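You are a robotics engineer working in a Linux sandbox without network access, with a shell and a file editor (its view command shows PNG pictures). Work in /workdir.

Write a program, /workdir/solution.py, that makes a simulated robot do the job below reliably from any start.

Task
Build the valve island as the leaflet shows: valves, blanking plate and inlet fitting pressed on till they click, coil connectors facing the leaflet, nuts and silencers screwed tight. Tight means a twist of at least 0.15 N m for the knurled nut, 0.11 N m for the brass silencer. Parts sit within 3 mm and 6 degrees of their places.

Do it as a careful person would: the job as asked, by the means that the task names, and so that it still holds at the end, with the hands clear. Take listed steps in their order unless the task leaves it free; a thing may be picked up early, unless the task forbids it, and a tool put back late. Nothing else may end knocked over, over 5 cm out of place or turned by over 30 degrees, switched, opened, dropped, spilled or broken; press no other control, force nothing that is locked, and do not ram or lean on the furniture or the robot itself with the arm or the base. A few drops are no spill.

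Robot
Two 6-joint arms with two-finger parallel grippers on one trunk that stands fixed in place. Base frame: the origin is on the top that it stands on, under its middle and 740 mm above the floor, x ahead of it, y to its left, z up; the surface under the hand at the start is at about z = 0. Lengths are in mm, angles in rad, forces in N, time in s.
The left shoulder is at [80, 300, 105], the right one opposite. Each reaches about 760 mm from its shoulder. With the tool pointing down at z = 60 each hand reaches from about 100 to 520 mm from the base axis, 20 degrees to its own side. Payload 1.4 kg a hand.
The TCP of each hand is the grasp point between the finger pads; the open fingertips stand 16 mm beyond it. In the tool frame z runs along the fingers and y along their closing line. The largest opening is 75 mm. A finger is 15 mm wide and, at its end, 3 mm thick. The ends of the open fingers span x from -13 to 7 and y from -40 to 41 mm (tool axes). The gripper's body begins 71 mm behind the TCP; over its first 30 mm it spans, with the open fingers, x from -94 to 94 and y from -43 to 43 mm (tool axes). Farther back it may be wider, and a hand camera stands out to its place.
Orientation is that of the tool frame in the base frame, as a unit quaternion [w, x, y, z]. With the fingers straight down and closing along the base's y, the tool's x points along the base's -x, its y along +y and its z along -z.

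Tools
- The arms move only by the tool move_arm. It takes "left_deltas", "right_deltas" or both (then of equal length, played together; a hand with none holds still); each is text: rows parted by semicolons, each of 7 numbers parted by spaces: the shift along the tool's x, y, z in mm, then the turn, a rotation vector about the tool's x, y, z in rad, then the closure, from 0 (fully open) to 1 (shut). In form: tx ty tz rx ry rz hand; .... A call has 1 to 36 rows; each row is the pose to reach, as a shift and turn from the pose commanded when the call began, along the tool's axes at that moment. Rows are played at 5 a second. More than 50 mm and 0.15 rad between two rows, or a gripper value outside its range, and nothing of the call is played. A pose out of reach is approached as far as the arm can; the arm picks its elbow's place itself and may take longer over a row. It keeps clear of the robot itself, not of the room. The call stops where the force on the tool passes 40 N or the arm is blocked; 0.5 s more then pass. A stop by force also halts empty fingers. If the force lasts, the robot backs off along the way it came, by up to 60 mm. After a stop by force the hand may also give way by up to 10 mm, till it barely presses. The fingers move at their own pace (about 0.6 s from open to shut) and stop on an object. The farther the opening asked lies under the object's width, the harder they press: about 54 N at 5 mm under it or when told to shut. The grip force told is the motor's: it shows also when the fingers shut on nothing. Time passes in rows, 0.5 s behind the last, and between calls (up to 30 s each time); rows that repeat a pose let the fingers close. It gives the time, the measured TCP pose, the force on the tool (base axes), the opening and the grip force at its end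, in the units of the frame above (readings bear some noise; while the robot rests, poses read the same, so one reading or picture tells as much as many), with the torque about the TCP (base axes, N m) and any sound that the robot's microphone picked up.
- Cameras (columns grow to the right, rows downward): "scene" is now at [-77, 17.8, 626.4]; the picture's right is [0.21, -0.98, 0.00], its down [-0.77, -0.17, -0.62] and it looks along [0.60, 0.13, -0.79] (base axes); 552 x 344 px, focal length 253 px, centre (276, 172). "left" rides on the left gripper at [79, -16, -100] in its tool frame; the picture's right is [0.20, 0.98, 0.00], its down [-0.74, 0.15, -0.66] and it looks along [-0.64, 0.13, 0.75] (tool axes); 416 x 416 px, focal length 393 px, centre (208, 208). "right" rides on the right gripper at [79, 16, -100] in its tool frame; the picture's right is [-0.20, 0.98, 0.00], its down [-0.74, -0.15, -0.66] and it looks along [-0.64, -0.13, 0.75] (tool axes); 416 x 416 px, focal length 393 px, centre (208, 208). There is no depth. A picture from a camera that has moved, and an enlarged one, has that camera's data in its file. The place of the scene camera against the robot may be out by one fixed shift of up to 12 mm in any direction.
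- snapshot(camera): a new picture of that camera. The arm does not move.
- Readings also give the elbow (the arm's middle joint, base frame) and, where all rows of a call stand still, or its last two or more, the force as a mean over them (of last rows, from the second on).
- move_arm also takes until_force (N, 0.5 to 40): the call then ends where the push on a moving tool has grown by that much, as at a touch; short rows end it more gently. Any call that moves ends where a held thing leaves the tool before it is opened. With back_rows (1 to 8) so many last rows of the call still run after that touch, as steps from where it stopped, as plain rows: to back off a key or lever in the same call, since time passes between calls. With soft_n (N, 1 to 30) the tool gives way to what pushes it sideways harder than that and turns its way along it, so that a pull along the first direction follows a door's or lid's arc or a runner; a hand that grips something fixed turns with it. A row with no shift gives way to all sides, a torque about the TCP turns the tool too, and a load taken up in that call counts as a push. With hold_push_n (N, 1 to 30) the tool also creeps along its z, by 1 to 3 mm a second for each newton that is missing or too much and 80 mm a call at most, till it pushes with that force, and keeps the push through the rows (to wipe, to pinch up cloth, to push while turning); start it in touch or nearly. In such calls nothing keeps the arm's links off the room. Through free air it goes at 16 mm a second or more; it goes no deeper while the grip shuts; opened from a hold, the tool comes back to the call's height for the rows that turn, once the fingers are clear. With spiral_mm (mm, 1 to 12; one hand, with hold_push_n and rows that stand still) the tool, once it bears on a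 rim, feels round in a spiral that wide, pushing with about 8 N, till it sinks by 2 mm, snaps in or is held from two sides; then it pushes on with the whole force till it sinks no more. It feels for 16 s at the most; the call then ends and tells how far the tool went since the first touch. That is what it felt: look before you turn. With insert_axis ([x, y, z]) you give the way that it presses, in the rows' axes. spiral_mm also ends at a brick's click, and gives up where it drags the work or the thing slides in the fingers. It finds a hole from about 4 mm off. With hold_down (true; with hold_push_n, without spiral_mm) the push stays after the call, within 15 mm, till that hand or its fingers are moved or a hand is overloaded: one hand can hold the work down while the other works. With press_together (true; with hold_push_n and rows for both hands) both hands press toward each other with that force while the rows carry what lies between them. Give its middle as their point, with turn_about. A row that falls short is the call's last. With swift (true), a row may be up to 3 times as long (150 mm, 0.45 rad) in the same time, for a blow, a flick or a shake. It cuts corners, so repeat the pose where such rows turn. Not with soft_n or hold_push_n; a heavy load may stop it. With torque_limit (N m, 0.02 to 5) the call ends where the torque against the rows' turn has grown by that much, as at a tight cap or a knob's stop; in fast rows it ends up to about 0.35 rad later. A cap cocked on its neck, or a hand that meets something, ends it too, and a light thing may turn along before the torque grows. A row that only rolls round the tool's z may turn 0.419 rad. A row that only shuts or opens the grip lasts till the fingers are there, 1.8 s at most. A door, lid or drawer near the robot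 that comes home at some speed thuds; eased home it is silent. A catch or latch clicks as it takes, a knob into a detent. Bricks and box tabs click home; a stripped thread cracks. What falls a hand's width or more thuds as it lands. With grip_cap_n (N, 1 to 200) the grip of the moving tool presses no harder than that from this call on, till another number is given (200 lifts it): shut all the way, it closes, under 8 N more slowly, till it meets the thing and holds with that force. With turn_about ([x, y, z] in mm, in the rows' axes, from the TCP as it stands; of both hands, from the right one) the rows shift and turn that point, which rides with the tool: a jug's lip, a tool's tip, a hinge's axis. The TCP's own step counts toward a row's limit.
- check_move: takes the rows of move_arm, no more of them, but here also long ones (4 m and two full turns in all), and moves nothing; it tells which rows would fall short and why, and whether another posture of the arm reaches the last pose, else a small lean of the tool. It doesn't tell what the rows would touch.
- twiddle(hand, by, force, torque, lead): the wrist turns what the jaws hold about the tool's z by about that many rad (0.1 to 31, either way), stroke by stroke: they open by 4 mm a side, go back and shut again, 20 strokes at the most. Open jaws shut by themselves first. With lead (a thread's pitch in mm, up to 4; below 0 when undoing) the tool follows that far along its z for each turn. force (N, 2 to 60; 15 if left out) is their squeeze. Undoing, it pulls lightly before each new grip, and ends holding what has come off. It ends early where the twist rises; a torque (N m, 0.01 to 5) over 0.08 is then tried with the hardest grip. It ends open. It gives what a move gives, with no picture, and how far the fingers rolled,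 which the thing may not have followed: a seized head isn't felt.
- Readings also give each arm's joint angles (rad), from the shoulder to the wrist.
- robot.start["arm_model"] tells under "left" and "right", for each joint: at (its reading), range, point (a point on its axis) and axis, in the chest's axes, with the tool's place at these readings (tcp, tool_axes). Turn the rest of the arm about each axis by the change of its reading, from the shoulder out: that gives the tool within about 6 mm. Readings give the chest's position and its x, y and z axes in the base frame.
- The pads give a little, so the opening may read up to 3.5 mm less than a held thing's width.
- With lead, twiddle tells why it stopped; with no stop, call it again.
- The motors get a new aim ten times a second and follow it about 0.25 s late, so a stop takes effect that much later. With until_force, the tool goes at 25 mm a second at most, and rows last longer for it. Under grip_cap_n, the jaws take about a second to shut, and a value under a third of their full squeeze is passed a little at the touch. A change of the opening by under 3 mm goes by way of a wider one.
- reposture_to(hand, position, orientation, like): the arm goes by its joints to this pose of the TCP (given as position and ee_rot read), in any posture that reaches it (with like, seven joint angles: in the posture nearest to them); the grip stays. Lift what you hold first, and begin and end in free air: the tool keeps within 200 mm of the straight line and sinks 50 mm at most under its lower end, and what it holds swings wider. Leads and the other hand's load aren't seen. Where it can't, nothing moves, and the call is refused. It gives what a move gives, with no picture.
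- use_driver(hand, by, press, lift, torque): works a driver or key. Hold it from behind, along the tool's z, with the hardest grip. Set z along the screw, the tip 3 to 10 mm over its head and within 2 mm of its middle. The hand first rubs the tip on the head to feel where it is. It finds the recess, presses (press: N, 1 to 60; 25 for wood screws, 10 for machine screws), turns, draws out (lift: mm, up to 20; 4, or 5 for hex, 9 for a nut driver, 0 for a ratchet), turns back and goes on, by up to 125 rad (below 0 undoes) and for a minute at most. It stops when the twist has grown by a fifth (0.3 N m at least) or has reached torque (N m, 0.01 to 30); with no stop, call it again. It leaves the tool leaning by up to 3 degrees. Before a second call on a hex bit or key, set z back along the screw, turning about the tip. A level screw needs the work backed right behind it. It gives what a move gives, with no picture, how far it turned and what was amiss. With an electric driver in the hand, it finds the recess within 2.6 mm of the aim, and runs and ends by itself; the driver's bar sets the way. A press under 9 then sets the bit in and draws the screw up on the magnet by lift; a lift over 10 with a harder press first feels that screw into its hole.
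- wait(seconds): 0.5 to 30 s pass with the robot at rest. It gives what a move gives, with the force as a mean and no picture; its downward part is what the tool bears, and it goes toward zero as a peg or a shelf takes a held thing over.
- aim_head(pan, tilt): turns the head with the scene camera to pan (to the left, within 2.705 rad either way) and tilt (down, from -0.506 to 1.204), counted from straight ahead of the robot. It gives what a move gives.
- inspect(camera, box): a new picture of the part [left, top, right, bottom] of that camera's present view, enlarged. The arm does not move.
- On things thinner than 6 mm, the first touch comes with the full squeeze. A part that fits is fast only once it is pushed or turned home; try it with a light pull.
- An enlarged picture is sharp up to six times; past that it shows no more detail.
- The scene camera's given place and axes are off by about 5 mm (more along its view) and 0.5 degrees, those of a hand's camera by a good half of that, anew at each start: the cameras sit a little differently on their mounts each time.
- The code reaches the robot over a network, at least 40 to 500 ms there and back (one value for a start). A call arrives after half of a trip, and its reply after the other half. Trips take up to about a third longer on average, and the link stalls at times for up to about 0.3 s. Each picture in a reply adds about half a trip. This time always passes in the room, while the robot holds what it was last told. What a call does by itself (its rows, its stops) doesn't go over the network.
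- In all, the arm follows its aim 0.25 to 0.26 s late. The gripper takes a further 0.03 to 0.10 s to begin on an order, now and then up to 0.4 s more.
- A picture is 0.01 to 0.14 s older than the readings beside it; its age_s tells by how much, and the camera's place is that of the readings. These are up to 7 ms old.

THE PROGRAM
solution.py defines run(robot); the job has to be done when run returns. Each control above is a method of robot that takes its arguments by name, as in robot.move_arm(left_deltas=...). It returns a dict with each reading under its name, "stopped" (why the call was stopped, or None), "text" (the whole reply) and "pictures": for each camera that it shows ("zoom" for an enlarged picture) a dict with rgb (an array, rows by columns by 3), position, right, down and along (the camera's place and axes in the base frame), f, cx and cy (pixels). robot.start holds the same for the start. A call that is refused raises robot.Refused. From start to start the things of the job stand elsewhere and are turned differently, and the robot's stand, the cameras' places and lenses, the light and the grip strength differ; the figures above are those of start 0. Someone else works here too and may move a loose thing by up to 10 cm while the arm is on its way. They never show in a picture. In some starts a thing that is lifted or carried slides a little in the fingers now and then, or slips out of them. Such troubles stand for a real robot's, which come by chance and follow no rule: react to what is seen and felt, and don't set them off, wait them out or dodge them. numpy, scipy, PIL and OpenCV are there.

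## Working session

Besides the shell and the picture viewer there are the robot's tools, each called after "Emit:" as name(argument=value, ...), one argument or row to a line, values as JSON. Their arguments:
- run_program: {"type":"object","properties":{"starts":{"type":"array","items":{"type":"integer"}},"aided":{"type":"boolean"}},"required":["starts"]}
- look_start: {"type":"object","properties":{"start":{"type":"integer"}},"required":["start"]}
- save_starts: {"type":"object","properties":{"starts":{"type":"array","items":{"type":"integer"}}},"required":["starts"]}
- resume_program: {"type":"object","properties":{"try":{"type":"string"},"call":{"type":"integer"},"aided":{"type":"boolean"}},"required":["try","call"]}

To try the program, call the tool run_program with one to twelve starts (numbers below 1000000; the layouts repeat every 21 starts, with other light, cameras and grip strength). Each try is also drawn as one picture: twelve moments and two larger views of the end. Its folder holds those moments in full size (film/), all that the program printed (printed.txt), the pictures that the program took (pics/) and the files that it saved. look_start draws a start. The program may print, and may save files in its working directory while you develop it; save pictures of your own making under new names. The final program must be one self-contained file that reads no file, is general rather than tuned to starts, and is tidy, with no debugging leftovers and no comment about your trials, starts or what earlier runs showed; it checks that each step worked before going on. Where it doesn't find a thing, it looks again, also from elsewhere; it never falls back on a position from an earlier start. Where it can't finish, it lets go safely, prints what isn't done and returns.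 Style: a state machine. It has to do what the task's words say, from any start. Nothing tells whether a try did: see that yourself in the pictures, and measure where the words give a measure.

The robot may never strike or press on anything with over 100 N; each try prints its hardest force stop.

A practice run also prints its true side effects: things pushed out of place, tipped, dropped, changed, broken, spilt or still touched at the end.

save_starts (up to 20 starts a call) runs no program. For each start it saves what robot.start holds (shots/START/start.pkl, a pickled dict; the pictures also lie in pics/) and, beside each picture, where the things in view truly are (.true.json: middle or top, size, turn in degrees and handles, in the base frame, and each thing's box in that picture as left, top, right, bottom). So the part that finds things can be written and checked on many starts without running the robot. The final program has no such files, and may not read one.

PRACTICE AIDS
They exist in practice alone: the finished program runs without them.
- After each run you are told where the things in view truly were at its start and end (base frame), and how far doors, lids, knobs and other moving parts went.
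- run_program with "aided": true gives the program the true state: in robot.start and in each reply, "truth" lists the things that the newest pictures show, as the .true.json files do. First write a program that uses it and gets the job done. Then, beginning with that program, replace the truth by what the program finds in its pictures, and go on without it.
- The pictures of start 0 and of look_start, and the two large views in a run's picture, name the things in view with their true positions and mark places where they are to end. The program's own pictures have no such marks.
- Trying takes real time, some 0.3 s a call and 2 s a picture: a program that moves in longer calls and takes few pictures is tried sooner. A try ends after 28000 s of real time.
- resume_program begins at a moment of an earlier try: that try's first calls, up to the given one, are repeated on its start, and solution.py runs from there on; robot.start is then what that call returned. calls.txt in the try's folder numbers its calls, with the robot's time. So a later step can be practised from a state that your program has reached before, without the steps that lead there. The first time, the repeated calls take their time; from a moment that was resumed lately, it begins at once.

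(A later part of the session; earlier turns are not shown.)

```bash
cd /workdir && cat src/d_*.py src/e_*.py
```

```text
# ----------------------------------------------------------------------------------------------------------
# Pictures, and fitting a shape's edges to them
# ----------------------------------------------------------------------------------------------------------

TONES = np.array([[0.33, 0.34, 0.33], [1.0, 0, -1.0], [-0.5, 1.0, -0.5]], np.float32).T


class Picture:
    """A picture, and its camera's pose in whatever frame the shapes are fitted in."""

    def __init__(self, data, camera=None):
        self.rgb, self.f = np.ascontiguousarray(data["rgb"]), float(data["f"])
        self.middle = np.array([data["cx"], data["cy"]]) - 0.5
        self.size = np.array(self.rgb.shape[1::-1])
        if camera is None:
            u, _, v = np.linalg.svd(np.array([data["right"], data["down"], data["along"]]).T)
            camera = pose(u @ v, data["position"])
        self.camera = camera
        self._tones = None

    @property
    def eye(self):
        return self.camera[:3, 3]

    @property
    def tones(self):
        """Logarithmic brightness and two colour differences, so that edges count alike in light and shade."""
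        if self._tones is None:
            tones = np.log(self.rgb.astype(np.float32) + 14) @ TONES
            self._tones = np.dstack([cv2.GaussianBlur(tones[..., 0], (0, 0), 0.7),
                                     cv2.GaussianBlur(tones[..., 1:], (0, 0), 1.1)])
        return self._tones

    def project(self, points):
        local = (np.asarray(points, float) - self.eye) @ self.camera[:3, :3]
        return self.middle + self.f * local[..., :2] / np.maximum(local[..., 2:], 1.0)

    def rays(self, pixels):
        xy = (np.asarray(pixels, float) - self.middle) / self.f
        return np.concatenate([xy, np.ones_like(xy[..., :1])], -1) @ self.camera[:3, :3].T

    def on_level(self, pixels, z):
        rays = self.rays(pixels)
        return self.eye + rays * ((z - self.eye[2]) / np.minimum(rays[..., 2:], -1e-3))

    def shows(self, pixels, margin=0):
        return ((pixels >= margin) & (pixels <= self.size - 1 - margin)).all(-1)

    def scale(self, point):
        """Pixels to the mm at a point."""
        return self.f / max((point - self.eye) @ self.camera[:3, 2], 30.0)

    def reduced(self, factor):
        rgb = cv2.resize(self.rgb, None, fx=factor, fy=factor, interpolation=cv2.INTER_AREA)
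        cx, cy = (self.middle + 0.5) * factor
        return Picture({"rgb": rgb, "f": self.f * factor, "cx": cx, "cy": cy}, self.camera)


def sample(image, pixels):
    return cv2.remap(image, np.asarray(pixels, np.float32), None, cv2.INTER_LINEAR, borderMode=cv2.BORDER_REPLICATE)


def edge_points(shape, T, picture, covers=(), spacing=5.0):
    """Points on the edges that the picture should show, and the edges' directions, in the shape's frame.

    covers: (shape, pose, margin) of the things that may be in the way.
    """
    eye = apply(inv(T), picture.eye)
    edges = shape.seen_edges(eye)
    way = edges[:, 1] - edges[:, 0]
    nearest = np.clip(np.sum((eye - edges[:, 0]) * way, 1) / np.sum(way * way, 1), 0, 1)
    sight = edges[:, 0] + nearest[:, None] * way - eye
    share = norm(np.cross(way, unit(sight))) * picture.f / norm(sight) / spacing
    ends = np.cumsum(share)
    stops = np.arange(0.5, ends[-1])
    which = np.searchsorted(ends, stops)
    points = edges[which, 1] - way[which] * ((ends[which] - stops) / share[which])[:, None]
    keep = picture.shows(picture.project(apply(T, points)), 3)
    points, which = points[keep], which[keep]
    keep = ~shape.hides(points, eye, -0.08)
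    for other, place, margin in covers:
        keep &= ~other.hides(apply(inv(place) @ T, points), apply(inv(place), picture.eye), margin)
    return points[keep] + edges[which[keep], 2], unit(way[which[keep]])


def edge_normals(picture, points, ways):
    pixels = picture.project(points)
    along = unit(picture.project(points + 0.1 * ways) - pixels)
    return pixels, np.c_[-along[:, 1], along[:, 0]]


def find_steps(picture, pixels, normals, reach):
    """The three strongest steps in tone across each edge point: their offsets in pixels and their strengths."""
    across = np.arange(-reach - 2, reach + 3)
    line = pixels[:, None] + across[None, :, None] * normals[:, None]
    side = np.c_[normals[:, 1], -normals[:, 0]][:, None]
    profile = sum(sample(picture.tones, line + k * side) for k in (-1.6, 0, 1.6)) / 3
    step = norm(profile[:, 2:] - profile[:, :-2])
    before, here, after = step[:, :-2], step[:, 1:-1], step[:, 2:]
    strength = np.where((here >= before) & (here > after), here, 0)
    place = across[2:-2] + 0.5 * (before - after) / np.minimum(before - 2 * here + after, -1e-6)
    best = np.argsort(-strength, 1)[:, :3]
    return np.take_along_axis(place, best, 1), np.take_along_axis(strength, best, 1)


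class Fit:
    """A fitted pose, the share of the edge points that found an edge, their number, and the pose's spread."""

    def __init__(self, T, support, count, spread):
        self.T, self.support, self.count, self.spread = T, support, count, spread


def fit_edges(shape, T, pictures, sigma, covers=(), reach=2.5, prior=None, rounds=5):
    """Moves the pose T till the shape's edges lie on those of the pictures.

    sigma: the spread of the prior pose (three shifts, three turns), or its 6 x 6 inverse covariance.
    reach: how far, in mm, the edges may lie from where T puts them.
    """
    prior = T if prior is None else prior
    sigma = np.asarray(sigma, float)
    stiffness = sigma if sigma.ndim == 2 else np.diag(sigma ** -2.0)
    normal_matrix, support, count = stiffness, 0.0, 0
    for turn in range(rounds):
        views = []
        for picture in pictures:
            points, ways = edge_points(shape, T, picture, covers)
            if len(points) < 4:
                continue
            world = apply(T, points)
            pixels, normals = edge_normals(picture, world, ways @ T[:3, :3].T)
            scale = picture.scale(world.mean(0))
            fine = max(0.6, 0.1 * scale)
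            width = fine * max(reach * scale / 2 / fine, 1) ** (1 - turn / max(rounds - 1, 1))
            places, strengths = find_steps(picture, pixels, normals, int(2.2 * width + 2))
            merit = np.clip((strengths - 0.02) / 0.06, 0, 1) * np.clip(strengths / 0.25, 0, 1) ** 0.5
            views.append((picture, points, pixels, normals, places, merit, width, fine))
        if not views:
            break
        for _ in range(3):
            normal_matrix, gradient = stiffness.copy(), -stiffness @ offset(T, prior)
            found = count = 0
            for picture, points, pixels, normals, places, merit, width, fine in views:
                world = apply(T, points)
                now = picture.project(world)
                misses = places - np.sum((now - pixels) * normals, 1)[:, None]
                weights = merit / (1 + (misses / width) ** 2 / 2) ** 2
                pick = weights.argmax(1)[:, None]
                miss, weight = (np.take_along_axis(a, pick, 1)[:, 0] for a in (misses, weights))
                depth = (world - picture.eye) @ picture.camera[:3, 2]
                pull = np.c_[normals * picture.f, -np.sum(normals * (now - picture.middle), 1)]
                pull = pull @ picture.camera[:3, :3].T / depth[:, None]
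                J = np.c_[pull, np.cross(world - T[:3, 3], pull)]
                found += np.sum((np.abs(miss) < 2 * fine) & (weight > 0.02))
                count += len(miss)
                weight = weight / (1.5 * width) ** 2
                normal_matrix += J.T @ (J * weight[:, None])
                gradient += J.T @ (weight * miss)
            T = nudge(T, np.linalg.solve(normal_matrix, gradient))
            support = found / count
    return Fit(T, support, count, np.linalg.inv(normal_matrix))


def slide_scores(shape, T, picture, span, grain, covers=()):
    """How well the shape's edges meet the picture's when slid by up to span mm, in steps of about grain mm.

    Gives the scores and, for each, the slide in pixels.
    """
    points, ways = edge_points(shape, T, picture, covers, spacing=7.0)
    if len(points) < 10:
        return np.zeros((1, 1)), np.zeros((1, 1, 2))
    world = apply(T, points)
    pixels, normals = edge_normals(picture, world, ways @ T[:3, :3].T)
    scale = picture.scale(world.mean(0))
    k = max(1, int(round(grain * scale)))
    n = int(span * scale / k) + 1
    tones = picture.tones[:picture.size[1] // k * k, :picture.size[0] // k * k]
    small = cv2.resize(tones, tuple(picture.size // k), interpolation=cv2.INTER_AREA)
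    gx, gy = (cv2.Sobel(small, cv2.CV_32F, *d, scale=0.25) for d in ((1, 0), (0, 1)))
    maps = []
    for a in np.arange(12) * math.pi / 12:
        across, along = norm(gx * math.cos(a) + gy * math.sin(a)), norm(gy * math.cos(a) - gx * math.sin(a))
        maps.append(np.pad(np.clip(across - 1.5 * along, 0, None) / (across + 0.15), n + 1))
    bins = np.round(np.arctan2(normals[:, 1], normals[:, 0]) * 12 / math.pi).astype(int) % 12
    scores = np.zeros((2 * n + 1, 2 * n + 1), np.float32)
    for (u, v), b in zip(((pixels + 0.5) // k).astype(int) + 1, bins):
        scores += maps[b][v:v + 2 * n + 1, u:u + 2 * n + 1]
    steps = np.arange(-n, n + 1) * k
    return scores / len(points), np.dstack(np.meshgrid(steps, steps))


def swing(T, picture, point, slide):
    """T turned about the camera, so that a point moves in the picture by slide."""
    R = align(unit(point - picture.eye), unit(picture.rays(picture.project(point) + slide)))
    return pose(R, picture.eye - R @ picture.eye) @ T


def zoom_box(whole, points, margin):
    """The part of a camera's whole view that holds the points and a margin in mm, enlarged six times at most."""
    points = np.atleast_2d(points)
    pixels = whole.project(points)
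    grow = margin * whole.scale(points.mean(0))
    low, high = (pixels.min(0) - grow).clip(0, whole.size), (pixels.max(0) + grow).clip(0, whole.size)
    half = whole.size / 2 * np.clip(((high - low) / whole.size).max(), 1 / 6, 1)
    centre = ((low + high) / 2).clip(half, whole.size - half)
    return [int(round(v)) for v in (*(centre - half), *(centre + half))]


# ----------------------------------------------------------------------------------------------------------
# The arms
# ----------------------------------------------------------------------------------------------------------

UPPER_ARM, FOREARM, FOREARM_BEND, WRIST_LINK = 264.0, math.hypot(245, 60), math.atan2(60, 245), 74.0
SHOULDER_OUT, SHOULDER_UP = 20.0, 105.0
WRIST_TO_TCP = np.array([44.0, 0.0, 166.3])
FULL_OPENING = 75.0

# What separates the true arm from its motors: six joint offsets, a shift and a tilt of its foot against the head
# camera's view, and the sag of the three pitch joints. The robot's readings are set to be right in one posture.
ERROR_USUAL = np.r_[0, 0, 0, -4.5 * DEG, np.zeros(10)]
ERROR_SPREAD = np.r_[np.array([1, 1, 1, 2.5, 1.5, 1.5]) * DEG, 9, 9, 5, np.array([0.4, 0.4, 0.4, 0.4, 0.5]) * DEG]
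TRUE_POSTURE = np.array([0.0, 0.44, 1.33, 1.38, 0.0, 0.0])

# The joints are springs (N mm per rad) with friction: they stop short of their aim, and a pulse must pass a floor.
STIFFNESS = np.array([80, 80, 80, 40, 10, 10]) * 1000.0
FRICTION_LAG = np.array([0.38, 0.16, 0.88, 0.68, 0.72, 0.74]) * DEG
PULSE_FLOOR, PULSE_GAIN = np.array([1.35, 1.45, 1.4, 1.05, 1.05, 1.18]), np.array([1.6, 1.35, 1.45, 2.1, 2.2, 1.9])


class Trouble(Exception):
    """A step did not work; the state machine decides what to do about it."""


def quaternion_matrix(q):
    q = np.asarray(q, float)
    return rot(unit(q[1:]) * 2 * math.atan2(norm(q[1:]), q[0]))


def matrix_quaternion(T):
    v = rotvec(T)
    return [math.cos(norm(v) / 2), *map(float, unit(v) * math.sin(norm(v) / 2))]


class Arm:
    """One arm. Its joints q are: azimuth, shoulder, elbow, wrist pitch, wrist swing and roll, alike on both sides."""

    def __init__(self, robot, side):
        self.robot, self.side = robot, side
        self.sign = -1 if side == "left" else 1
        self.foot = np.r_[robot.start["arm_model"][side]["point"][0][:2], 0.0]
        ranges = np.array(robot.start["arm_model"][side]["range"])[[0, 1, 3, 4, 5, 6]]
        ranges[0], ranges[4] = np.sort(self.sign * ranges[0]), ranges[4] - math.pi / 2
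        self.low, self.high = ranges.T
        self.errors, self.stand = ERROR_USUAL.copy(), self.foot_error(ERROR_USUAL)
        self.sightings, self.mount_support = [], 0.35
        self.opening, self.heard = FULL_OPENING, ""
        self.table, self.load, self.calibrated = None, None, False
        self.note(robot.start)
        self.commanded, self.first_azimuth = self.told, self.q[0]
        self.mount = self.told_mount = inv(self.told) @ Picture(robot.start["pictures"][side]).camera

    # Kinematics

    def link_poses(self, q):
        """The upper arm at the shoulder, the forearm at the elbow, the wrist, and the tool."""
        turn = rz(q[0])
        upper = pose(turn @ ry(q[1]), self.foot + turn @ [SHOULDER_OUT, 0, SHOULDER_UP])
        fore = upper @ pose(ry(q[2]), (0, 0, UPPER_ARM))
        wrist = fore @ pose(ry(q[3]), (-FOREARM * math.sin(FOREARM_BEND), 0, FOREARM * math.cos(FOREARM_BEND)))
        hand = rx(q[4]) @ rz(q[5])
        return upper, fore, wrist, wrist @ pose(hand, hand @ WRIST_TO_TCP + WRIST_LINK * UP)

    def tool_pose(self, q):
        return self.link_poses(q)[3]

    def joints_for(self, T):
        """The inverse of tool_pose, for one pose or many; where one is out of reach, the arm stretches toward it."""
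        x, y, z = (T[..., :3, 3] - T[..., :3, :3] @ WRIST_TO_TCP - self.foot).T
        radius, rows = np.hypot(x, y), np.swapaxes(T.T, 0, 1)
        ahead, aside = (x * rows[0] + y * rows[1]) / radius, (x * rows[1] - y * rows[0]) / radius
        pitch = np.arctan2(ahead[2], rows[2, 2]) % (2 * math.pi)
        out, up = radius - SHOULDER_OUT - WRIST_LINK * np.sin(pitch), z - SHOULDER_UP - WRIST_LINK * np.cos(pitch)
        cosine = (out * out + up * up - UPPER_ARM ** 2 - FOREARM ** 2) / (2 * UPPER_ARM * FOREARM)
        bend = np.arccos(np.clip(cosine, -1, 1))
        shoulder = np.arctan2(out, up) - np.arctan2(FOREARM * np.sin(bend), UPPER_ARM + FOREARM * np.cos(bend))
        elbow = bend + FOREARM_BEND
        return np.array([np.arctan2(y, x), shoulder, elbow, pitch - shoulder - elbow,
                         -np.arcsin(np.clip(aside[2], -1, 1)), np.arctan2(aside[0], aside[1])]).T

    @staticmethod
    def joint_errors(q, errors):
        levers = np.sin(np.cumsum(q[..., 1:4], -1) - [0, FOREARM_BEND, 0]) - [0, 1, 0]
        loads = levers @ np.array([[1, 0, 0], [0.5, 1, 0], [0.2, 0.4, 1]])
        return errors[:6] + (errors[11:] * loads) @ np.eye(3, 6, 1)

    def foot_error(self, errors):
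        """The shift and tilt of the whole arm; they take in that its readings are right in one posture."""
        R, q = rx(errors[9]) @ ry(errors[10]), TRUE_POSTURE
        bias = (self.tool_pose(q) - self.tool_pose(q + self.joint_errors(q, errors)))[:3, 3]
        return pose(R, self.foot + errors[6:9] + bias - R @ self.foot)

    def true_pose(self, q):
        return self.stand @ self.tool_pose(q + self.joint_errors(q, self.errors))

    def postures(self, T):
        """The joints that truly bring the tool to one pose or many, and the least room that they have to their ends."""
        true = self.joints_for(inv(self.stand) @ T)
        q = true - self.joint_errors(true - self.errors[:6], self.errors)
        to_ends = np.minimum(np.minimum(q, true + DEG) - self.low, self.high - np.maximum(q, true - DEG))
        to_straight = np.minimum(true, q)[..., 2] - FOREARM_BEND
        return q, np.minimum(to_ends.min(-1), to_straight / 4 - DEG)

    def solve(self, T, margin=DEG):
        q, room = self.postures(T)
        if np.min(room) < margin:
            raise Trouble("a pose is out of reach")
        return q

    def above(self, T, heights):
        """Postures at these heights over the pose T; the tool leans away from the arm's foot where it has to."""
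        across = np.cross(unit((T[:3, 3] - self.foot) * [1, 1, 0]), UP)
        leaning = np.array([nudge(T, np.r_[0, 0, 0, across * lean * DEG]) for lean in range(45)])
        options = (self.postures(shift(z=height) @ leaning) for height in heights)
        return [q[np.argmax(np.minimum(room, 2.5 * DEG))] for q, room in options]

    def body(self, q, opening):
        """The shapes of the fingers, the gripper, the camera, the wrist, the forearm and the upper arm."""
        poses = self.stand @ np.array(self.link_poses(q + self.joint_errors(q, self.errors)))
        hand = (finger_shape(round(opening)), GRIPPER, CAMERAS[self.side])
        return [(shape, poses[3]) for shape in hand] + list(zip(LINKS, poses))[::-1]

    def jacobian(self, q, point=(0, 0, 0)):
        """Shift of a point of the tool, and turn of the tool, for each joint."""
        at = shift(*point)
        here = self.true_pose(q) @ at
        return np.array([offset(self.true_pose(q + d) @ at, here) for d in 1e-5 * np.eye(6)]).T / 1e-5

    @property
    def q(self):
        return self.joints_for(self.told)

    @property
    def aim(self):
        return self.joints_for(self.commanded)

    @property
    def tool(self):
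        return self.true_pose(self.q)

    def learn(self, tool, spread):
        """Takes in where the camera says that the tool truly is, and fits the arm's errors to all such sightings."""
        spread = spread + np.diag(np.array([0.8, 0.8, 0.8, 0.004, 0.004, 0.004]) ** 2)
        others = [s for s in self.sightings if norm(s[0] - self.q) > 8 * DEG]
        self.sightings = others[:4] + others[4:][-12:] + [(self.q, tool, np.linalg.inv(np.linalg.cholesky(spread)))]

        def misses(scaled):
            errors = ERROR_USUAL + scaled * ERROR_SPREAD
            stand = self.foot_error(errors)
            return np.array([white @ offset(T, stand @ self.tool_pose(q + self.joint_errors(q, errors)))
                             for q, T, white in self.sightings])

        scaled = (self.errors - ERROR_USUAL) / ERROR_SPREAD
        for turn in range(3):
            miss = misses(scaled)
            trust = 1 / np.sqrt(1 + (norm(miss) / 6) ** 2) if turn else np.ones(len(miss))
            J = np.array([((misses(scaled + d) - miss) * trust[:, None]).ravel() / 1e-4
                          for d in 1e-4 * np.eye(len(scaled))]).T
            scaled = scaled - np.linalg.solve(J.T @ J + np.eye(len(scaled)),
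                                              J.T @ (miss * trust[:, None]).ravel() + scaled)
        self.errors = ERROR_USUAL + scaled * ERROR_SPREAD
        self.stand = self.foot_error(self.errors)

    # Readings and pictures

    def note(self, reply):
        self.told = pose(quaternion_matrix(reply[self.side + "_ee_rot"]), reply[self.side + "_position"])
        self.width, self.squeeze = reply[self.side + "_gripper_width"], reply[self.side + "_grasp_force"]
        self.force, self.moment = np.array(reply[self.side + "_ft_force"]), np.array(reply[self.side + "_moment"])
        self.text, self.stopped = reply["text"], reply["stopped"]
        self.heard += "".join(line for line in self.text.lower().splitlines() if line.startswith("heard"))

    def picture(self, points=None, margin=0.0):
        """A picture of the hand's camera, enlarged round these points of the base frame if any are given."""
        if points is None:
            picture = Picture(self.robot.snapshot(camera=self.side)["pictures"][self.side])
        else:
            whole = Picture(self.robot.start["pictures"][self.side], self.tool @ self.mount)
            reply = self.robot.inspect(camera=self.side, box=zoom_box(whole, points, margin))
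            picture = Picture(reply["pictures"]["zoom"])
        self.told = picture.camera @ inv(self.told_mount)
        picture.camera = self.tool @ self.mount
        return picture

    def covers(self, margin=1.0):
        """The fingers and their load, as things that hide edges from the hand's camera."""
        load = [(self.load.shape, self.tool @ self.load.T, margin)] if self.load else []
        return [(finger_shape(round(self.width, 1)), self.tool, margin)] + load

    def find_fingers(self):
        """Finds the camera's true place on the hand from the open fingertips."""
        tool = self.tool
        pictures = [self.picture(apply(tool, [[0, side * self.width / 2, 6]]), 18) for side in (-1, 1)]
        fit = fit_edges(Shape(finger_shape(self.width).solids[:2]), tool, pictures, [3, 3, 3, 1e-5, 1e-5, 1e-5],
                        reach=5, rounds=7)
        trace("finger fit", fit.support)
        show("finger0", pictures[0], [(Shape(finger_shape(self.width).solids[:2]), fit.T)])
        show("finger1", pictures[1], [(Shape(finger_shape(self.width).solids[:2]), fit.T)])
        if fit.support > self.mount_support:
            self.mount, self.mount_support = inv(fit.T) @ tool @ self.mount, fit.support

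    # Moving

    def anchor(self):
        """Makes the pose that the arm stands in the commanded one, so that the next rows start from a known pose."""
        T = self.commanded = self.tool_pose(np.clip(self.q, self.low + DEG, self.high - DEG))
        try:
            self.note(self.robot.reposture_to(hand=self.side, position=T[:3, 3].tolist(),
                                              orientation=matrix_quaternion(T)))
        except self.robot.Refused:
            return False
        return True

    def rows(self, path, openings):
        back = inv(self.commanded)
        steps = [back @ self.tool_pose(q) for q in path]
        return "; ".join(" ".join(f"{v:.6f}" for v in (*D[:3, 3], *rotvec(D), 1 - opening / FULL_OPENING))
                         for D, opening in zip(steps, openings))

    def in_steps(self, path, pace):
        """The path with as many joint postures put between as the length of a row asks for."""
        steps, last = [], self.aim
        for q in path:
            n = 1
            while True:
                between = np.linspace(last, q, n + 1)
                poses = [self.tool_pose(b) for b in between]
                moves = np.array([offset(b, a) for a, b in zip(poses, poses[1:])])
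                excess = max(norm(moves[:, :3]).max() / 42, norm(moves[:, 3:]).max() / 0.14) / pace
                if excess <= 1:
                    break
                n = max(n + 1, int(n * excess))
            steps += list(between[1:])
            last = q
        return steps

    def play(self, path, opening=None, **options):
        """Commands a row of joint postures. False if the arm fell short."""
        path = [np.clip(q, self.low + 0.004, self.high - 0.004) for q in path]
        steps = self.in_steps(path, 3 if options.get("swift") else 1)
        wanted = np.atleast_1d(self.opening if opening is None else opening).clip(0, FULL_OPENING)
        openings = np.r_[wanted, np.full(len(steps) - len(wanted), wanted[-1])]
        for i in range(0, len(steps), 36):
            rows = self.rows(steps[i:i + 36], openings[i:i + 36])
            self.note(self.robot.move_arm(**{self.side + "_deltas": rows}, **options))
            self.commanded = self.tool_pose(steps[i:i + 36][-1])
            self.opening = float(openings[i:i + 36][-1])
            if self.stopped or "out of reach" in self.text:
                self.commanded = self.told
                if self.stopped:
                    raise Trouble(f"the {self.side} arm was stopped: {self.stopped}")
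                return False
        return True

    @staticmethod
    def lag(q, ways):
        """How far friction holds each joint back when it moves these ways; it grows with the weight on the joint."""
        upper, fore, hand = np.sin(np.cumsum(q[1:4]) - [0, FOREARM_BEND, 0])
        weight = np.abs([0, upper + 0.7 * fore + 0.15 * hand, 1, hand, 0, 0])
        return ways * (FRICTION_LAG + weight * ([0, 1.02, 0, 0.2, 0, 0] - ways * [0, 0.22, 0.1, 0.15, 0, 0]) * DEG)

    def settle(self, T, point=(0, 0, 0), across=0.4, along=2.0, turn=1.0 * DEG):
        """Brings a point of the tool to where the pose T has it, within so much across and along the way it dips.

        Friction holds a joint against small commands, so it is tapped along by short pulses, and only as many
        joints as the remaining miss needs are moved.
        """
        def excess(d):
            return max(norm(d[:2]), abs(d[2]), norm(d[3:]))

        boost = np.ones(6)
        for _ in range(12):
            q = self.q
            J, measure = self.jacobian(q, point), np.eye(6)
            measure[:2, 2] = -J[:2, 1] / J[2, 1]
            measure /= np.array([across, across, along, turn, turn, turn])[:, None]
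            J, miss = measure @ J, measure @ offset(T @ shift(*point), self.tool @ shift(*point))
            if excess(miss) < 1:
                return True
            for joints in ([3, 4], [0, 3], [0, 3, 4, 5], [0, 1, 3, 4, 5], [0, 1, 2, 3, 4, 5]):
                free = np.isin(range(6), joints)
                for _ in range(2):
                    A = J * free
                    step = np.linalg.solve(A.T @ A + np.eye(6) / (6 * DEG) ** 2, A.T @ miss)
                    end = q + step + self.lag(q, np.sign(step))
                    free &= (end > self.low) & (end < self.high)
                if excess(miss - J @ step) < 0.75:
                    break
            step *= min(1.0, 2.5 * DEG / np.abs(step).max()) * (np.abs(step) > 0.03 * DEG)
            lag = self.lag(q, np.sign(step)) * boost
            rows = [lag * PULSE_FLOOR + PULSE_GAIN * step]
            if np.abs(step[:3]).max() > 0.6 * DEG:
                rows = [lag + step * share for share in (0.5, 1, 1)]
            if not step.any() or not self.play(q + [*rows, step]):
                return False
            short = (step - (self.q - q)) * np.sign(step) / (np.abs(step) + 0.1 * DEG)
            boost = (boost + 0.18 * short.clip(-1, 1)).clip(0.6, 1.7)
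        return False

    def line(self, start, end, step):
        """Joint postures along the straight way between two true poses of the tool."""
        d = offset(end, start)
        n = int(max(norm(d[:3]) / step, norm(d[3:]) / 0.1)) + 1
        return self.solve(np.array([nudge(start, d * (i + 1) / n) for i in range(n)]), 0.0)

    def follow(self, path, opening=None, **options):
        """Plays a path with each joint sent ahead by what friction holds it back."""
        ways = np.clip(np.diff([self.q, *path], axis=0) / (0.4 * DEG), -1, 1)
        ahead = [q + 0.9 * self.lag(q, way) for q, way in zip(path, ways)]
        return self.play(ahead + [ahead[-1], path[-1]], opening, **options)

    def dip(self, depth, point):
        """Lowers a point of the tool by the shoulder alone, which keeps it from drifting sideways; below zero it rises."""
        q, shoulder = self.q, np.eye(6)[1]
        angle = -depth / self.jacobian(q, point)[2, 1]
        lag, shares = self.lag(q, np.sign(angle) * shoulder), np.linspace(0, 1, int(abs(depth) / 2) + 2)[1:]
        self.play([q + lag + shoulder * angle * share for share in shares])

    def pushing(self, q, force, point):
        """The aim with which a point of the tool bears down with this force while the joints stand at q."""
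        return q - self.jacobian(q, point)[2] * force / STIFFNESS

    def push(self, force, point):
        aim = self.pushing(self.q, force, point)
        self.play([*np.linspace(self.aim, aim, 4)[1:], aim])

    def grip(self, openings, force=200.0):
        """Moves the fingers through these openings while the joints rest where they are."""
        return self.play([self.q] * len(openings), openings, grip_cap_n=force)
```

```bash
cd /workdir && cat src/f_*.py src/g_*.py src/h_*.py
```

```text
# ----------------------------------------------------------------------------------------------------------
# Finding the manifold and reading the leaflet
# ----------------------------------------------------------------------------------------------------------

def plane_pixels(picture, T, xs, ys):
    """Where a grid in the x-y plane of the pose T lies in the picture."""
    x, y = np.meshgrid(xs, ys)
    return picture.project(apply(T, np.dstack([x, y, 0 * x])))


def search(shape, T, picture, point, span, turns=(0,), covers=(), grain=1.5):
    """The pose near T, turned about the vertical through a point and slid in the picture, that fits best."""
    found = []
    for turn in turns:
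        turned = pose(rz(turn), point - rz(turn) @ point) @ T
        scores, slides = slide_scores(shape, turned, picture, span, grain, covers)
        best = np.unravel_index(scores.argmax(), scores.shape)
        found.append((scores[best], swing(turned, picture, point, slides[best])))
    return max(found, key=lambda f: f[0])[1]


def spot_manifold(picture):
    """A rough pose of the manifold, up to a half turn, from its row of dark gaskets; None if there is no such row."""
    grain = 4.0
    xs, ys = np.arange(-200, 1000, grain), np.arange(-800, 800, grain)
    plan = sample(picture.tones[..., 0], plane_pixels(picture, shift(z=DECK), xs, ys))
    grid = np.dstack(np.meshgrid(*[np.arange(-38, 39) * grain] * 2))
    found = []
    for yaw in np.arange(0, math.pi, 5 * DEG):
        along, across = np.abs(grid @ rz(yaw)[:2, :2]).transpose(2, 0, 1)
        pitch = STATIONS[1] - STATIONS[0]
        inside = ((along < 2.5 * pitch + 8) & (across < 32)).astype(np.float32)
        stripes = inside * np.clip(-3 * np.cos(2 * math.pi * along / pitch), -1, 1).astype(np.float32)
        stripes -= inside * stripes.sum() / inside.sum()
        match, mean, square = (cv2.filter2D(image, -1, kernel / inside.sum())
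                               for image, kernel in ((plan, stripes), (plan, inside), (plan * plan, inside)))
        match /= np.sqrt(np.maximum(square - mean * mean, 0) + 0.02)
        row, column = np.unravel_index(match.argmax(), match.shape)
        found.append((match.max(), pose(rz(yaw), (xs[column], ys[row], 0))))
    match, T = max(found, key=lambda f: f[0])
    return T if match > 0.45 else None


def fit_manifold(picture, rough):
    """The manifold's pose from one that spot_manifold gave, or None."""
    fits = [fit_edges(MANIFOLD, rough @ pose(rz(turn)) @ shift(-STATIONS[2]), [picture], [20, 20, 1, 0.005, 0.005, 0.1],
                      reach=12, rounds=7) for turn in (0, math.pi)]
    best = max(fits, key=lambda f: f.support)
    trace("manifold", [f.support for f in fits])
    return best.T if best.support > 0.6 else None


def on_table(T, picture, point):
    """T levelled, and moved along the line of sight to one of its points till it stands on the table."""
    R = rz(yaw_of(T))
    return pose(R, picture.on_level(picture.project(apply(T, point)), point[2]) - R @ point)


def find_rack(picture, M):
    """The pose of the empty rack that is screwed down between the manifold and the leaflet, or None."""
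    top, fits = RACK.high * UP, []
    for x in (-100, 0, 100):
        guess = M @ shift(x, 120)
        T = on_table(search(RACK, guess, picture, apply(guess, top), 55, grain=3), picture, top)
        fits.append(fit_edges(RACK, T, [picture], [10, 10, 0.5, 0.003, 0.003, 0.05], reach=6))
    best = max(fits, key=lambda f: f.support)
    trace("rack", [f.support for f in fits], (inv(M) @ best.T)[:3, 3])
    return best.T if best.support > 0.6 else None


def find_leaflet(picture, M):
    """The pose of the sheet that leans behind the manifold, or None."""
    fits = []
    for x in (0, -100, 100):
        guess = M @ pose(rx(SHEET_SLOPE), (x, 230, 5))
        T = search(SHEET, guess, picture, apply(guess, SHEET.centre), 90, np.arange(-12, 13, 6) * DEG, grain=8)
        T = pose(rz(yaw_of(T)) @ rx(SHEET_SLOPE), picture.on_level(picture.project(T[:3, 3]), 5))
        fits.append(fit_edges(SHEET, T, [picture], [40, 40, 3, 0.01, 0.01, 0.2], reach=25, rounds=8))
    best = max(fits, key=lambda f: f.support)
    return best.T if best.support > 0.75 else None


def read_order(picture, sheet):
    """The kinds of part on the five stations as the leaflet's view from above has them, or None."""
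    panel = sample(picture.tones, plane_pixels(picture, sheet, np.arange(90, 204, 0.4), np.arange(88, 42, -0.4)))
    panel = cv2.GaussianBlur(panel - np.median(panel, (0, 1)), (0, 0), 1.5)
    ink = cv2.morphologyEx(np.uint8(panel[..., 0] < -0.15), cv2.MORPH_OPEN, np.ones((11, 11)))
    count, _, boxes, _ = cv2.connectedComponentsWithStats(ink)
    if count < 2:
        return None
    left, top, width, height, _ = max(boxes[1:], key=lambda b: b[4])
    spots = [left + width / 2 - 0.5, top + height / 2 - 0.5] + np.c_[STATIONS, np.full(5, 13)] * width / 414
    tones = sample(panel, spots[None])[0, :, 1:]
    inks = {"blue": (-0.7, -0.05), "red": (0.7, -0.35), "green": (-0.2, 0.4), "yellow": (0.8, 0.2), "plate": (0, 0)}
    misfits = sorted((norm(tones - [inks[kind] for kind in order]).sum(), order) for order in itertools.permutations(inks))
    return misfits[0][1] if misfits[1][0] - misfits[0][0] > 0.15 and 200 < width < 250 else None


class Head:
    """The scene camera."""

    def __init__(self, robot):
        self.robot, self.whole = robot, Picture(robot.start["pictures"]["scene"])
        self.correction, self.table = pose(), None

    def placed(self, data):
        picture = Picture(data)
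        picture.camera = self.correction @ picture.camera
        return picture

    def face(self, point):
        way = point - self.whole.eye
        self.robot.aim_head(pan=float(np.clip(math.atan2(way[1], way[0]), -2.0, 2.0)),
                            tilt=min(math.atan2(-way[2], norm(way[:2])), 1.2))
        self.whole = self.placed(self.robot.snapshot(camera="scene")["pictures"]["scene"])
        return self.whole

    def picture(self, points, margin):
        """A picture enlarged round these points; the head turns if they are not all in view."""
        points = np.atleast_2d(points)
        if not self.whole.shows(self.whole.project(points), margin * self.whole.scale(points.mean(0))).all():
            self.face(points.mean(0))
        reply = self.robot.inspect(camera="scene", box=zoom_box(self.whole, points, margin))
        return self.placed(reply["pictures"]["zoom"])


# ----------------------------------------------------------------------------------------------------------
# Finding the loose parts
# ----------------------------------------------------------------------------------------------------------

# Each material's tones against the table's: in full light, in shade, and their spread. Chrome mirrors any.
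MATERIALS = {
    "table": ((0.12, 0, 0), (-0.6, 0.02, 0), (0.12, 0.05, 0.03)),
    "white": ((0.45, -0.33, -0.03), (0.9, -0.35, -0.03), (0.18, 0.06, 0.03)),
    "steel": ((0.1, -0.37, -0.035), (-0.25, -0.1, -0.01), (0.28, 0.06, 0.03)),
    "grey": ((-0.3, -0.35, -0.05), (-0.8, -0.15, -0.03), (0.15, 0.06, 0.03)),
    "black": ((-0.8, -0.3, -0.04), (-1.5, 0.05, 0), (0.22, 0.13, 0.045)),
    "blue": ((-0.25, -1.25, -0.07), (-1.05, -0.7, -0.11), (0.25, 0.15, 0.06)),
    "azure": ((0.2, -1.15, 0), (-0.7, -1.0, -0.09), (0.2, 0.15, 0.06)),
    "green": ((-0.4, -0.58, 0.48), (-1.15, -0.2, 0.33), (0.25, 0.13, 0.1)),
    "red": ((-0.45, 0.7, -0.47), (-1.2, 0.9, -0.4), (0.25, 0.18, 0.07)),
    "orange": ((-0.1, 0.6, -0.24), (-0.9, 0.65, -0.17), (0.2, 0.15, 0.05)),
    "yellow": ((-0.15, 0.75, 0.32), (-0.85, 1.1, 0.38), (0.25, 0.2, 0.08)),
    "bronze": ((0.15, 0.28, 0.08), (-0.8, 0.4, 0.09), (0.2, 0.07, 0.03)),
    "brass": ((-0.2, 0.5, 0.15), (-0.9, 0.9, 0.24), (0.3, 0.18, 0.06)),
}
COLOURLESS = ("white", "steel", "grey", "black")
DOUBTFUL, CERTAIN = 0.1, 0.22


def table_colour(picture, M):
    """The table's colour to this camera, taken from beside the manifold."""
    pixels = plane_pixels(picture, M, np.arange(-220, 221, 6), np.r_[-130:-70:4, 65:100:4]).reshape(-1, 2)
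    colours = sample(picture.rgb, pixels[None, picture.shows(pixels)])[0] + 1.0
    colours = colours[colours[:, 0] > 0.6 * np.percentile(colours[:, 0], 80)]
    return np.median(colours, 0).astype(np.float32)


def fill(canvas, pixels, value):
    cv2.fillConvexPoly(canvas, cv2.convexHull((pixels.clip(-2e4, 2e4) * 16).astype(np.int32)), value, shift=4)


def window(image, corner, shape):
    return cv2.warpAffine(image, np.c_[np.eye(2), -corner], tuple(shape[::-1]), flags=cv2.INTER_NEAREST)


def disc(radius):
    return cv2.getStructuringElement(cv2.MORPH_ELLIPSE, (2 * int(radius) + 1,) * 2)


class Evidence:
    """For each material, a map of how much each pixel speaks for it (up to 1) or against it (down to -1)."""

    def __init__(self, picture, table, centre, known):
        self.full, self.known = picture, known
        self.picture = picture = picture.reduced(min(1.0, 0.8 / picture.scale(centre)))
        self.scale = picture.scale(centre)
        ratio = picture.rgb / table
        tones = np.log(ratio + 0.05) @ TONES
        bare = (np.abs(tones[..., 1:]) < [0.12, 0.06]).all(-1, keepdims=True) * ratio[..., 1:2] ** 2 + np.float32(1e-5)
        around = (2 * int(45 * self.scale) + 1,) * 2
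        ratio = ratio * cv2.blur(bare, around)[..., None] / cv2.blur((ratio - 1) * (bare - 1e-5) + bare, around)
        tones = np.log((ratio + 0.12) / 1.12) @ TONES
        likely = {}
        for name, (light, shade, spread) in MATERIALS.items():
            x, way = ((tones - light) / spread).astype(np.float32), np.float32(np.subtract(shade, light) / spread)
            x -= np.clip(x @ way / (way @ way), 0, 1)[..., None] * way
            likely[name] = (1 + np.sum(x * x, -1) / 5) ** -3
        likely["steel"] = np.maximum(likely["steel"], 0.8 * likely["white"])
        best = np.max(list(likely.values()), 0) + 0.02
        table = likely.pop("table") / best
        self.for_, self.table = {name: p / best for name, p in likely.items()}, table
        self.for_["chrome"] = np.maximum(self.for_["steel"], 0.3 * (1 - table))
        self.covered = np.zeros(table.shape, bool)
        for shape, T, margin in known:
            self.explain(shape, T, margin)
        wide = cv2.morphologyEx(np.uint8((table < 0.5) & ~self.covered), cv2.MORPH_OPEN, disc(32 * self.scale))
        self.strike(cv2.dilate(wide, disc(3 * self.scale)) > 0, COLOURLESS)

    def strike(self, mask, names):
        self.covered |= mask
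        self.maps = {}
        for name in names:
            self.for_[name][mask] = 0

    def explain(self, shape, T, margin):
        """Takes away what a known thing accounts for."""
        for colour in {s.colour for s in shape.solids}:
            mask = np.zeros(self.table.shape, np.uint8)
            for solid in shape.solids:
                corners = apply(T, solid.corners)
                if solid.colour == colour and ((corners - self.picture.eye) @ self.picture.camera[:3, 2]).max() > 30:
                    fill(mask, self.picture.project(corners), 1)
            if mask.any():
                names = self.for_ if colour == "any" else (*COLOURLESS, colour or "black")
                self.strike(cv2.dilate(mask, disc(margin * self.scale + 0.5)) > 0, names)

    def __getitem__(self, name):
        if name not in self.maps:
            strange = (1 - np.maximum(self.for_[name], self.table)) * ~self.covered
            self.maps[name] = self.for_[name] - (name != "chrome") * (self.table + 0.3 * strange)
        return self.maps[name]

    def paint(self, shape, T):
        """The shape's materials, a small canvas with their numbers from 1 on, and its corner in the picture."""
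        eye, k = apply(inv(T), self.picture.eye), shape.stack_axis
        patches = [(s.corners, s.colour) for s in sorted(shape.solids, key=lambda s: -abs(eye[k] - s.centre[k]))]
        patches = [(self.picture.project(apply(T, ring)), name) for ring, name in patches + shape.seen_marks(eye)]
        pixels, names = np.vstack([p for p, _ in patches]), sorted({name for _, name in patches})
        corner = np.floor(pixels.min(0))
        canvas = np.zeros((pixels.max(0) - corner + 2).clip(1, 400).astype(int)[::-1], np.uint8)
        for patch, name in patches:
            fill(canvas, patch - corner - 0.4 * unit(patch - patch.mean(0)), names.index(name) + 1)
        return names, canvas, corner

    def match(self, shape, T, span=0.0):
        """Slides a shape over the table by up to span mm. Gives its best score in mm2, its area and its pose there."""
        (names, canvas, corner), n = self.paint(shape, T), int(span * self.scale)
        scores = sum(cv2.matchTemplate(window(self[name], corner - n, np.add(canvas.shape, 2 * n)),
                                       np.float32(canvas == i + 1), cv2.TM_CCORR) for i, name in enumerate(names))
        middle = apply(T, shape.centre)
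        moved = self.picture.on_level(self.picture.project(middle) + cv2.minMaxLoc(scores)[3] - n, middle[2]) - middle
        return scores.max() / self.scale ** 2, np.count_nonzero(canvas) / self.scale ** 2, shift(*moved) @ T

    def stands_out(self, shape, T):
        """From 0 to 1, how far the shape is ringed by bare table."""
        (_, canvas, corner), n = self.paint(shape, T), int(5 * self.scale) + 2
        inside = np.pad(np.uint8(canvas > 0), n)
        ring = cv2.dilate(inside, disc(n)) > cv2.dilate(inside, disc(n / 2))
        return float(window(self.table, corner - n, ring.shape)[ring].mean()) if ring.any() else 0.0

    def denies(self, shape, T):
        """Whether the picture shows bare table where the shape should be."""
        _, canvas, corner = self.paint(shape, T)
        return canvas.any() and window(self.table, corner, canvas.shape)[canvas > 0].mean() > 0.75

    def seeds(self, kind):
        """The places over the table where there is a patch of this part's colour."""
        shape = SHAPES[kind]
        blurred = cv2.GaussianBlur(self[MAIN_COLOUR[kind]].clip(0), (0, 0), 0.25 * shape.radius * self.scale)
        peaks = (blurred > 0.3) & (blurred >= cv2.dilate(blurred, disc(0.7 * shape.radius * self.scale)))
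        return self.picture.on_level(np.argwhere(peaks)[:, ::-1], min(0.7 * shape.high[2], 22))


class Part:
    """A loose part as it was last seen: the area in mm2 that spoke for it, and how well it fitted, from 0 to 1."""

    def __init__(self, kind, T, score, quality):
        self.kind, self.shape, self.T, self.score, self.quality = kind, SHAPES[kind], T, score, quality
        self.checked = self.spaced = False

    @property
    def middle(self):
        return apply(self.T, self.shape.centre)

    @property
    def merit(self):
        return self.score * self.quality

    def overlaps(self, other):
        return norm(self.middle - other.middle) < 14 or gap([(self.shape, self.T)], [(other.shape, other.T)], 0) < -3


def guess_poses(evidence, kind, seed):
    """The few ways to lie near the seed that suit the picture's colours best."""
    shape, guesses = SHAPES[kind], []
    for rest in rest_poses(kind):
        yaws = [0] if kind in ROUND and abs(rest[2, 2]) > 0.9 else np.arange(12) * 30 * DEG
        guesses += [evidence.match(shape, pose(rz(yaw), seed * [1, 1, 0]) @ rest, 8 + 0.5 * shape.radius) for yaw in yaws]
    guesses.sort(key=lambda g: -g[0] * (1.2 if upright(g[2]) else 1))
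    poses = []
    for score, area, T in guesses[:5]:
        if score > 0.15 * area and score > 0.75 * guesses[0][0]:
            for step in (0,) if kind in ROUND and abs(T[2, 2]) > 0.9 else (10, 4):
                middle = apply(T, shape.centre)
                turned = [pose(rz(a * DEG), middle - rz(a * DEG) @ middle) @ T for a in {-step, 0, step}]
                T = max((evidence.match(shape, U, 5) for U in turned), key=lambda g: g[0])[2]
            if all(norm(offset(T, other)[3:]) > 15 * DEG for other in poses):
                poses.append(T)
    return poses


def upright(T):
    return T[2, 2] > 0.95


def rate(evidence, kind, fit):
    score, area, _ = evidence.match(SHAPES[kind], fit.T)
    score *= fit.support * (1 if upright(fit.T) else 0.75)
    ring = min(1.0, evidence.stands_out(SHAPES[kind], fit.T) / 0.6)
    return Part(kind, fit.T, score, score / max(area, 1) * ring ** (1.5 if MAIN_COLOUR[kind] in COLOURLESS else 0.5))


def find_parts(evidence, kinds, centre, radius):
    """The parts of these kinds that lie on the table and reach to within a radius of the centre."""
    candidates, found = [], []
    for kind in kinds:
        for seed in evidence.seeds(kind):
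            if norm((seed - centre)[:2]) < radius + SHAPES[kind].radius:
                candidates += [(kind, fit_edges(SHAPES[kind], T, [evidence.full], [3, 3, 0.5, 0.004, 0.004, 0.08],
                                                evidence.known, reach=3, rounds=4))
                               for T in guess_poses(evidence, kind, seed)]
    while True:
        parts = [rate(evidence, kind, fit) for kind, fit in candidates]
        parts = [p for p in parts if p.quality > DOUBTFUL and not any(p.overlaps(other) for other in found)]
        if not parts:
            return found
        found.append(max(parts, key=lambda p: p.score))
        evidence.explain(found[-1].shape, found[-1].T, 2)


# ----------------------------------------------------------------------------------------------------------
# What is known of the workplace
# ----------------------------------------------------------------------------------------------------------

# How high over its place a part first meets the pins, the hole or the stem.
MEETS_AT = {"silencer": 9.0, "fitting": 13.0, "coil": 38.0, "nut": 10.0}

# Of those that are screwed: the thread's length and pitch, how high up the fingertips take them, and N m for tight.
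Thread = collections.namedtuple("Thread", "length pitch grip_height tight")
THREADS = {"silencer": Thread(5.0, 1.67, 20.0, 0.11), "nut": Thread(8.0, 1.25, 4.5, 0.15)}

CELL = 10.0
CELLS_X, CELLS_Y = np.arange(-700, 701, CELL), np.arange(-400, 401, CELL)


class Slot:
    """A place on the island, in the manifold's frame, and the leaflet's step in which it is filled."""

    def __init__(self, step, kind, x, y, z, under=None):
        self.step, self.kind, self.shape, self.seat, self.under = step, kind, SHAPES[kind], shift(x, y, z), under
        self.meets_at, self.thread = MEETS_AT.get(kind, 7.2), THREADS.get(kind)
        self.rests_at = self.thread.length if self.thread else 0.0
        self.clicks = not self.thread and kind != "coil"
        self.filled = self.fast = self.done = False
        self.troubles = 0

    def __str__(self):
        name = self.kind + " valve" * (self.kind in VALVE_COLOURS)
        return f"{name} on the {self.under}" if self.under else name


def island_slots(order):
    slots = [Slot(2, "silencer", x, 0, DECK - 9) for x in EXHAUSTS] + [Slot(3, "fitting", INLET, 0, DECK - 14)]
    for x, kind in zip(STATIONS, order):
        slots.append(Slot(3 if kind == "plate" else 4, kind, x, 0, DECK))
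        if kind != "plate":
            slots.append(Slot(5, "coil", x, STEM_Y - COIL_HOLE_Y, DECK + 28, slots[-1]))
            slots.append(Slot(6, "nut", x, STEM_Y, DECK + 56, slots[-1]))
    return sorted(slots, key=lambda s: s.step)


class World:
    """Things are (shape, pose, how far in mm the pose may be off)."""

    def __init__(self, arms):
        self.arms, self.M = arms, None
        self.fixtures, self.slots, self.loose = [(POLE, pose(), 12)], [], []
        self.not_found, self.failed_poses = [], []
        self.bare = np.zeros((len(CELLS_Y), len(CELLS_X)), bool)

    def fixed_things(self, but=()):
        things = self.fixtures + [(s.shape, self.M @ s.seat, 4) for s in self.slots if s.filled and s not in but]
        for arm in self.arms:
            if arm not in but:
                things += [(shape, T, 10) for shape, T in [(FOOT, shift(*arm.foot)), *arm.body(arm.q, arm.width)]]
        return things

    def obstacles(self, *but):
        """All things but these arms, parts and slots."""
        return self.fixed_things(but) + [(p.shape, p.T, 3) for p in self.loose if p not in but]

    def island(self):
        """The manifold with the parts on it that can sit in one way only, and the other parts on it."""
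        exact = [s for s in self.slots if s.done and s.clicks and s.kind not in ROUND]
        solids = [solid.moved(s.seat) for s in exact for solid in s.shape.solids]
        marks = [(apply(s.seat, ring), colour) for s in exact for ring, colour in s.shape.marks]
        others = [(s.shape, self.M @ s.seat, 1.5) for s in self.slots if s.filled and s not in exact]
        return Shape(MANIFOLD.solids + solids, MANIFOLD.marks + marks), others

    def left_over(self, kind):
        return COUNTS[kind] - sum(s.filled and s.kind == kind for s in self.slots)

    def missing(self):
        """The kinds of which fewer loose parts are known than there must be."""
        return [k for k in SHAPES if sum(p.kind == k and p.quality > CERTAIN for p in self.loose) < self.left_over(k)]

    def notice(self, viewer, picture, centre, span):
        """Takes in what a picture shows of the table within a square round the centre, and gives the parts there."""
        def in_view(part):
            inside = np.abs((part.middle - centre) @ self.M[:3, :2]).max() < span
            return inside and picture.shows(picture.project(apply(part.T, part.shape.corners))).all()

        known = self.fixed_things([viewer]) + [(OUTLETS, self.M, 2)] + (viewer.covers(2) if viewer in self.arms else [])
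        evidence = Evidence(picture, viewer.table, centre, known)
        pixels = plane_pixels(evidence.picture, self.M, CELLS_X, CELLS_Y)
        self.bare |= evidence.picture.shows(pixels) & (sample(evidence.table * ~evidence.covered, pixels) > 0.7)
        self.loose = [p for p in self.loose if not (in_view(p) and evidence.denies(p.shape, p.T))]
        found = list(filter(in_view, find_parts(evidence, list(filter(self.left_over, SHAPES)), centre, 1.4 * span)))
        for part in found:
            rivals = [p for p in self.loose if p.overlaps(part)]
            if all(part.merit > p.merit * (0.5 if p.kind == part.kind else 1) for p in rivals):
                self.loose = [p for p in self.loose if p not in rivals] + [part]
        return [p for p in found if p in self.loose]

    def forget_surplus(self):
        """Keeps as many of each kind as there must be; what a close look did not find before counts less."""
        ranked = sorted(self.loose, key=lambda p: -p.quality / (1 + sum(map(p.overlaps, self.not_found))))
        self.loose = [p for kind in SHAPES for p in [p for p in ranked if p.kind == kind][:self.left_over(kind)]]

    def free_spots(self, part):
        """A few places on the bare table where this part could be set down, within easy reach of one arm or both."""
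        free = cv2.morphologyEx(np.uint8(self.bare), cv2.MORPH_CLOSE, disc(2))
        for shape, T, _ in self.obstacles(part, *self.arms) + [(FOOT, shift(*arm.foot), 0) for arm in self.arms]:
            fill(free, (apply(inv(self.M) @ T, shape.corners)[:, :2] - [CELLS_X[0], CELLS_Y[0]]) / CELL, 0)
        room = CELL * cv2.distanceTransform(np.pad(free, 1), cv2.DIST_L2, 5)[1:-1, 1:-1].ravel()
        points = apply(self.M, np.dstack(np.meshgrid(CELLS_X, CELLS_Y, 0)).reshape(-1, 3))
        near, far = (norm(points - arm.foot) for arm in self.arms)
        worth = 3 * np.minimum(room, part.shape.radius + 45) - 0.1 * norm(points - part.middle)
        worth[room < part.shape.radius + 12] = -np.inf
        spots = []
        for strain in (np.abs(near - 300), np.maximum(near, far), np.abs(near - 420), np.abs(near - 340)):
            best = np.argmax(worth - 0.6 * strain)
            if np.isfinite(worth[best]):
                spots.append(points[best])
                worth[norm(points - points[best]) < 60] = -np.inf
        return spots
```

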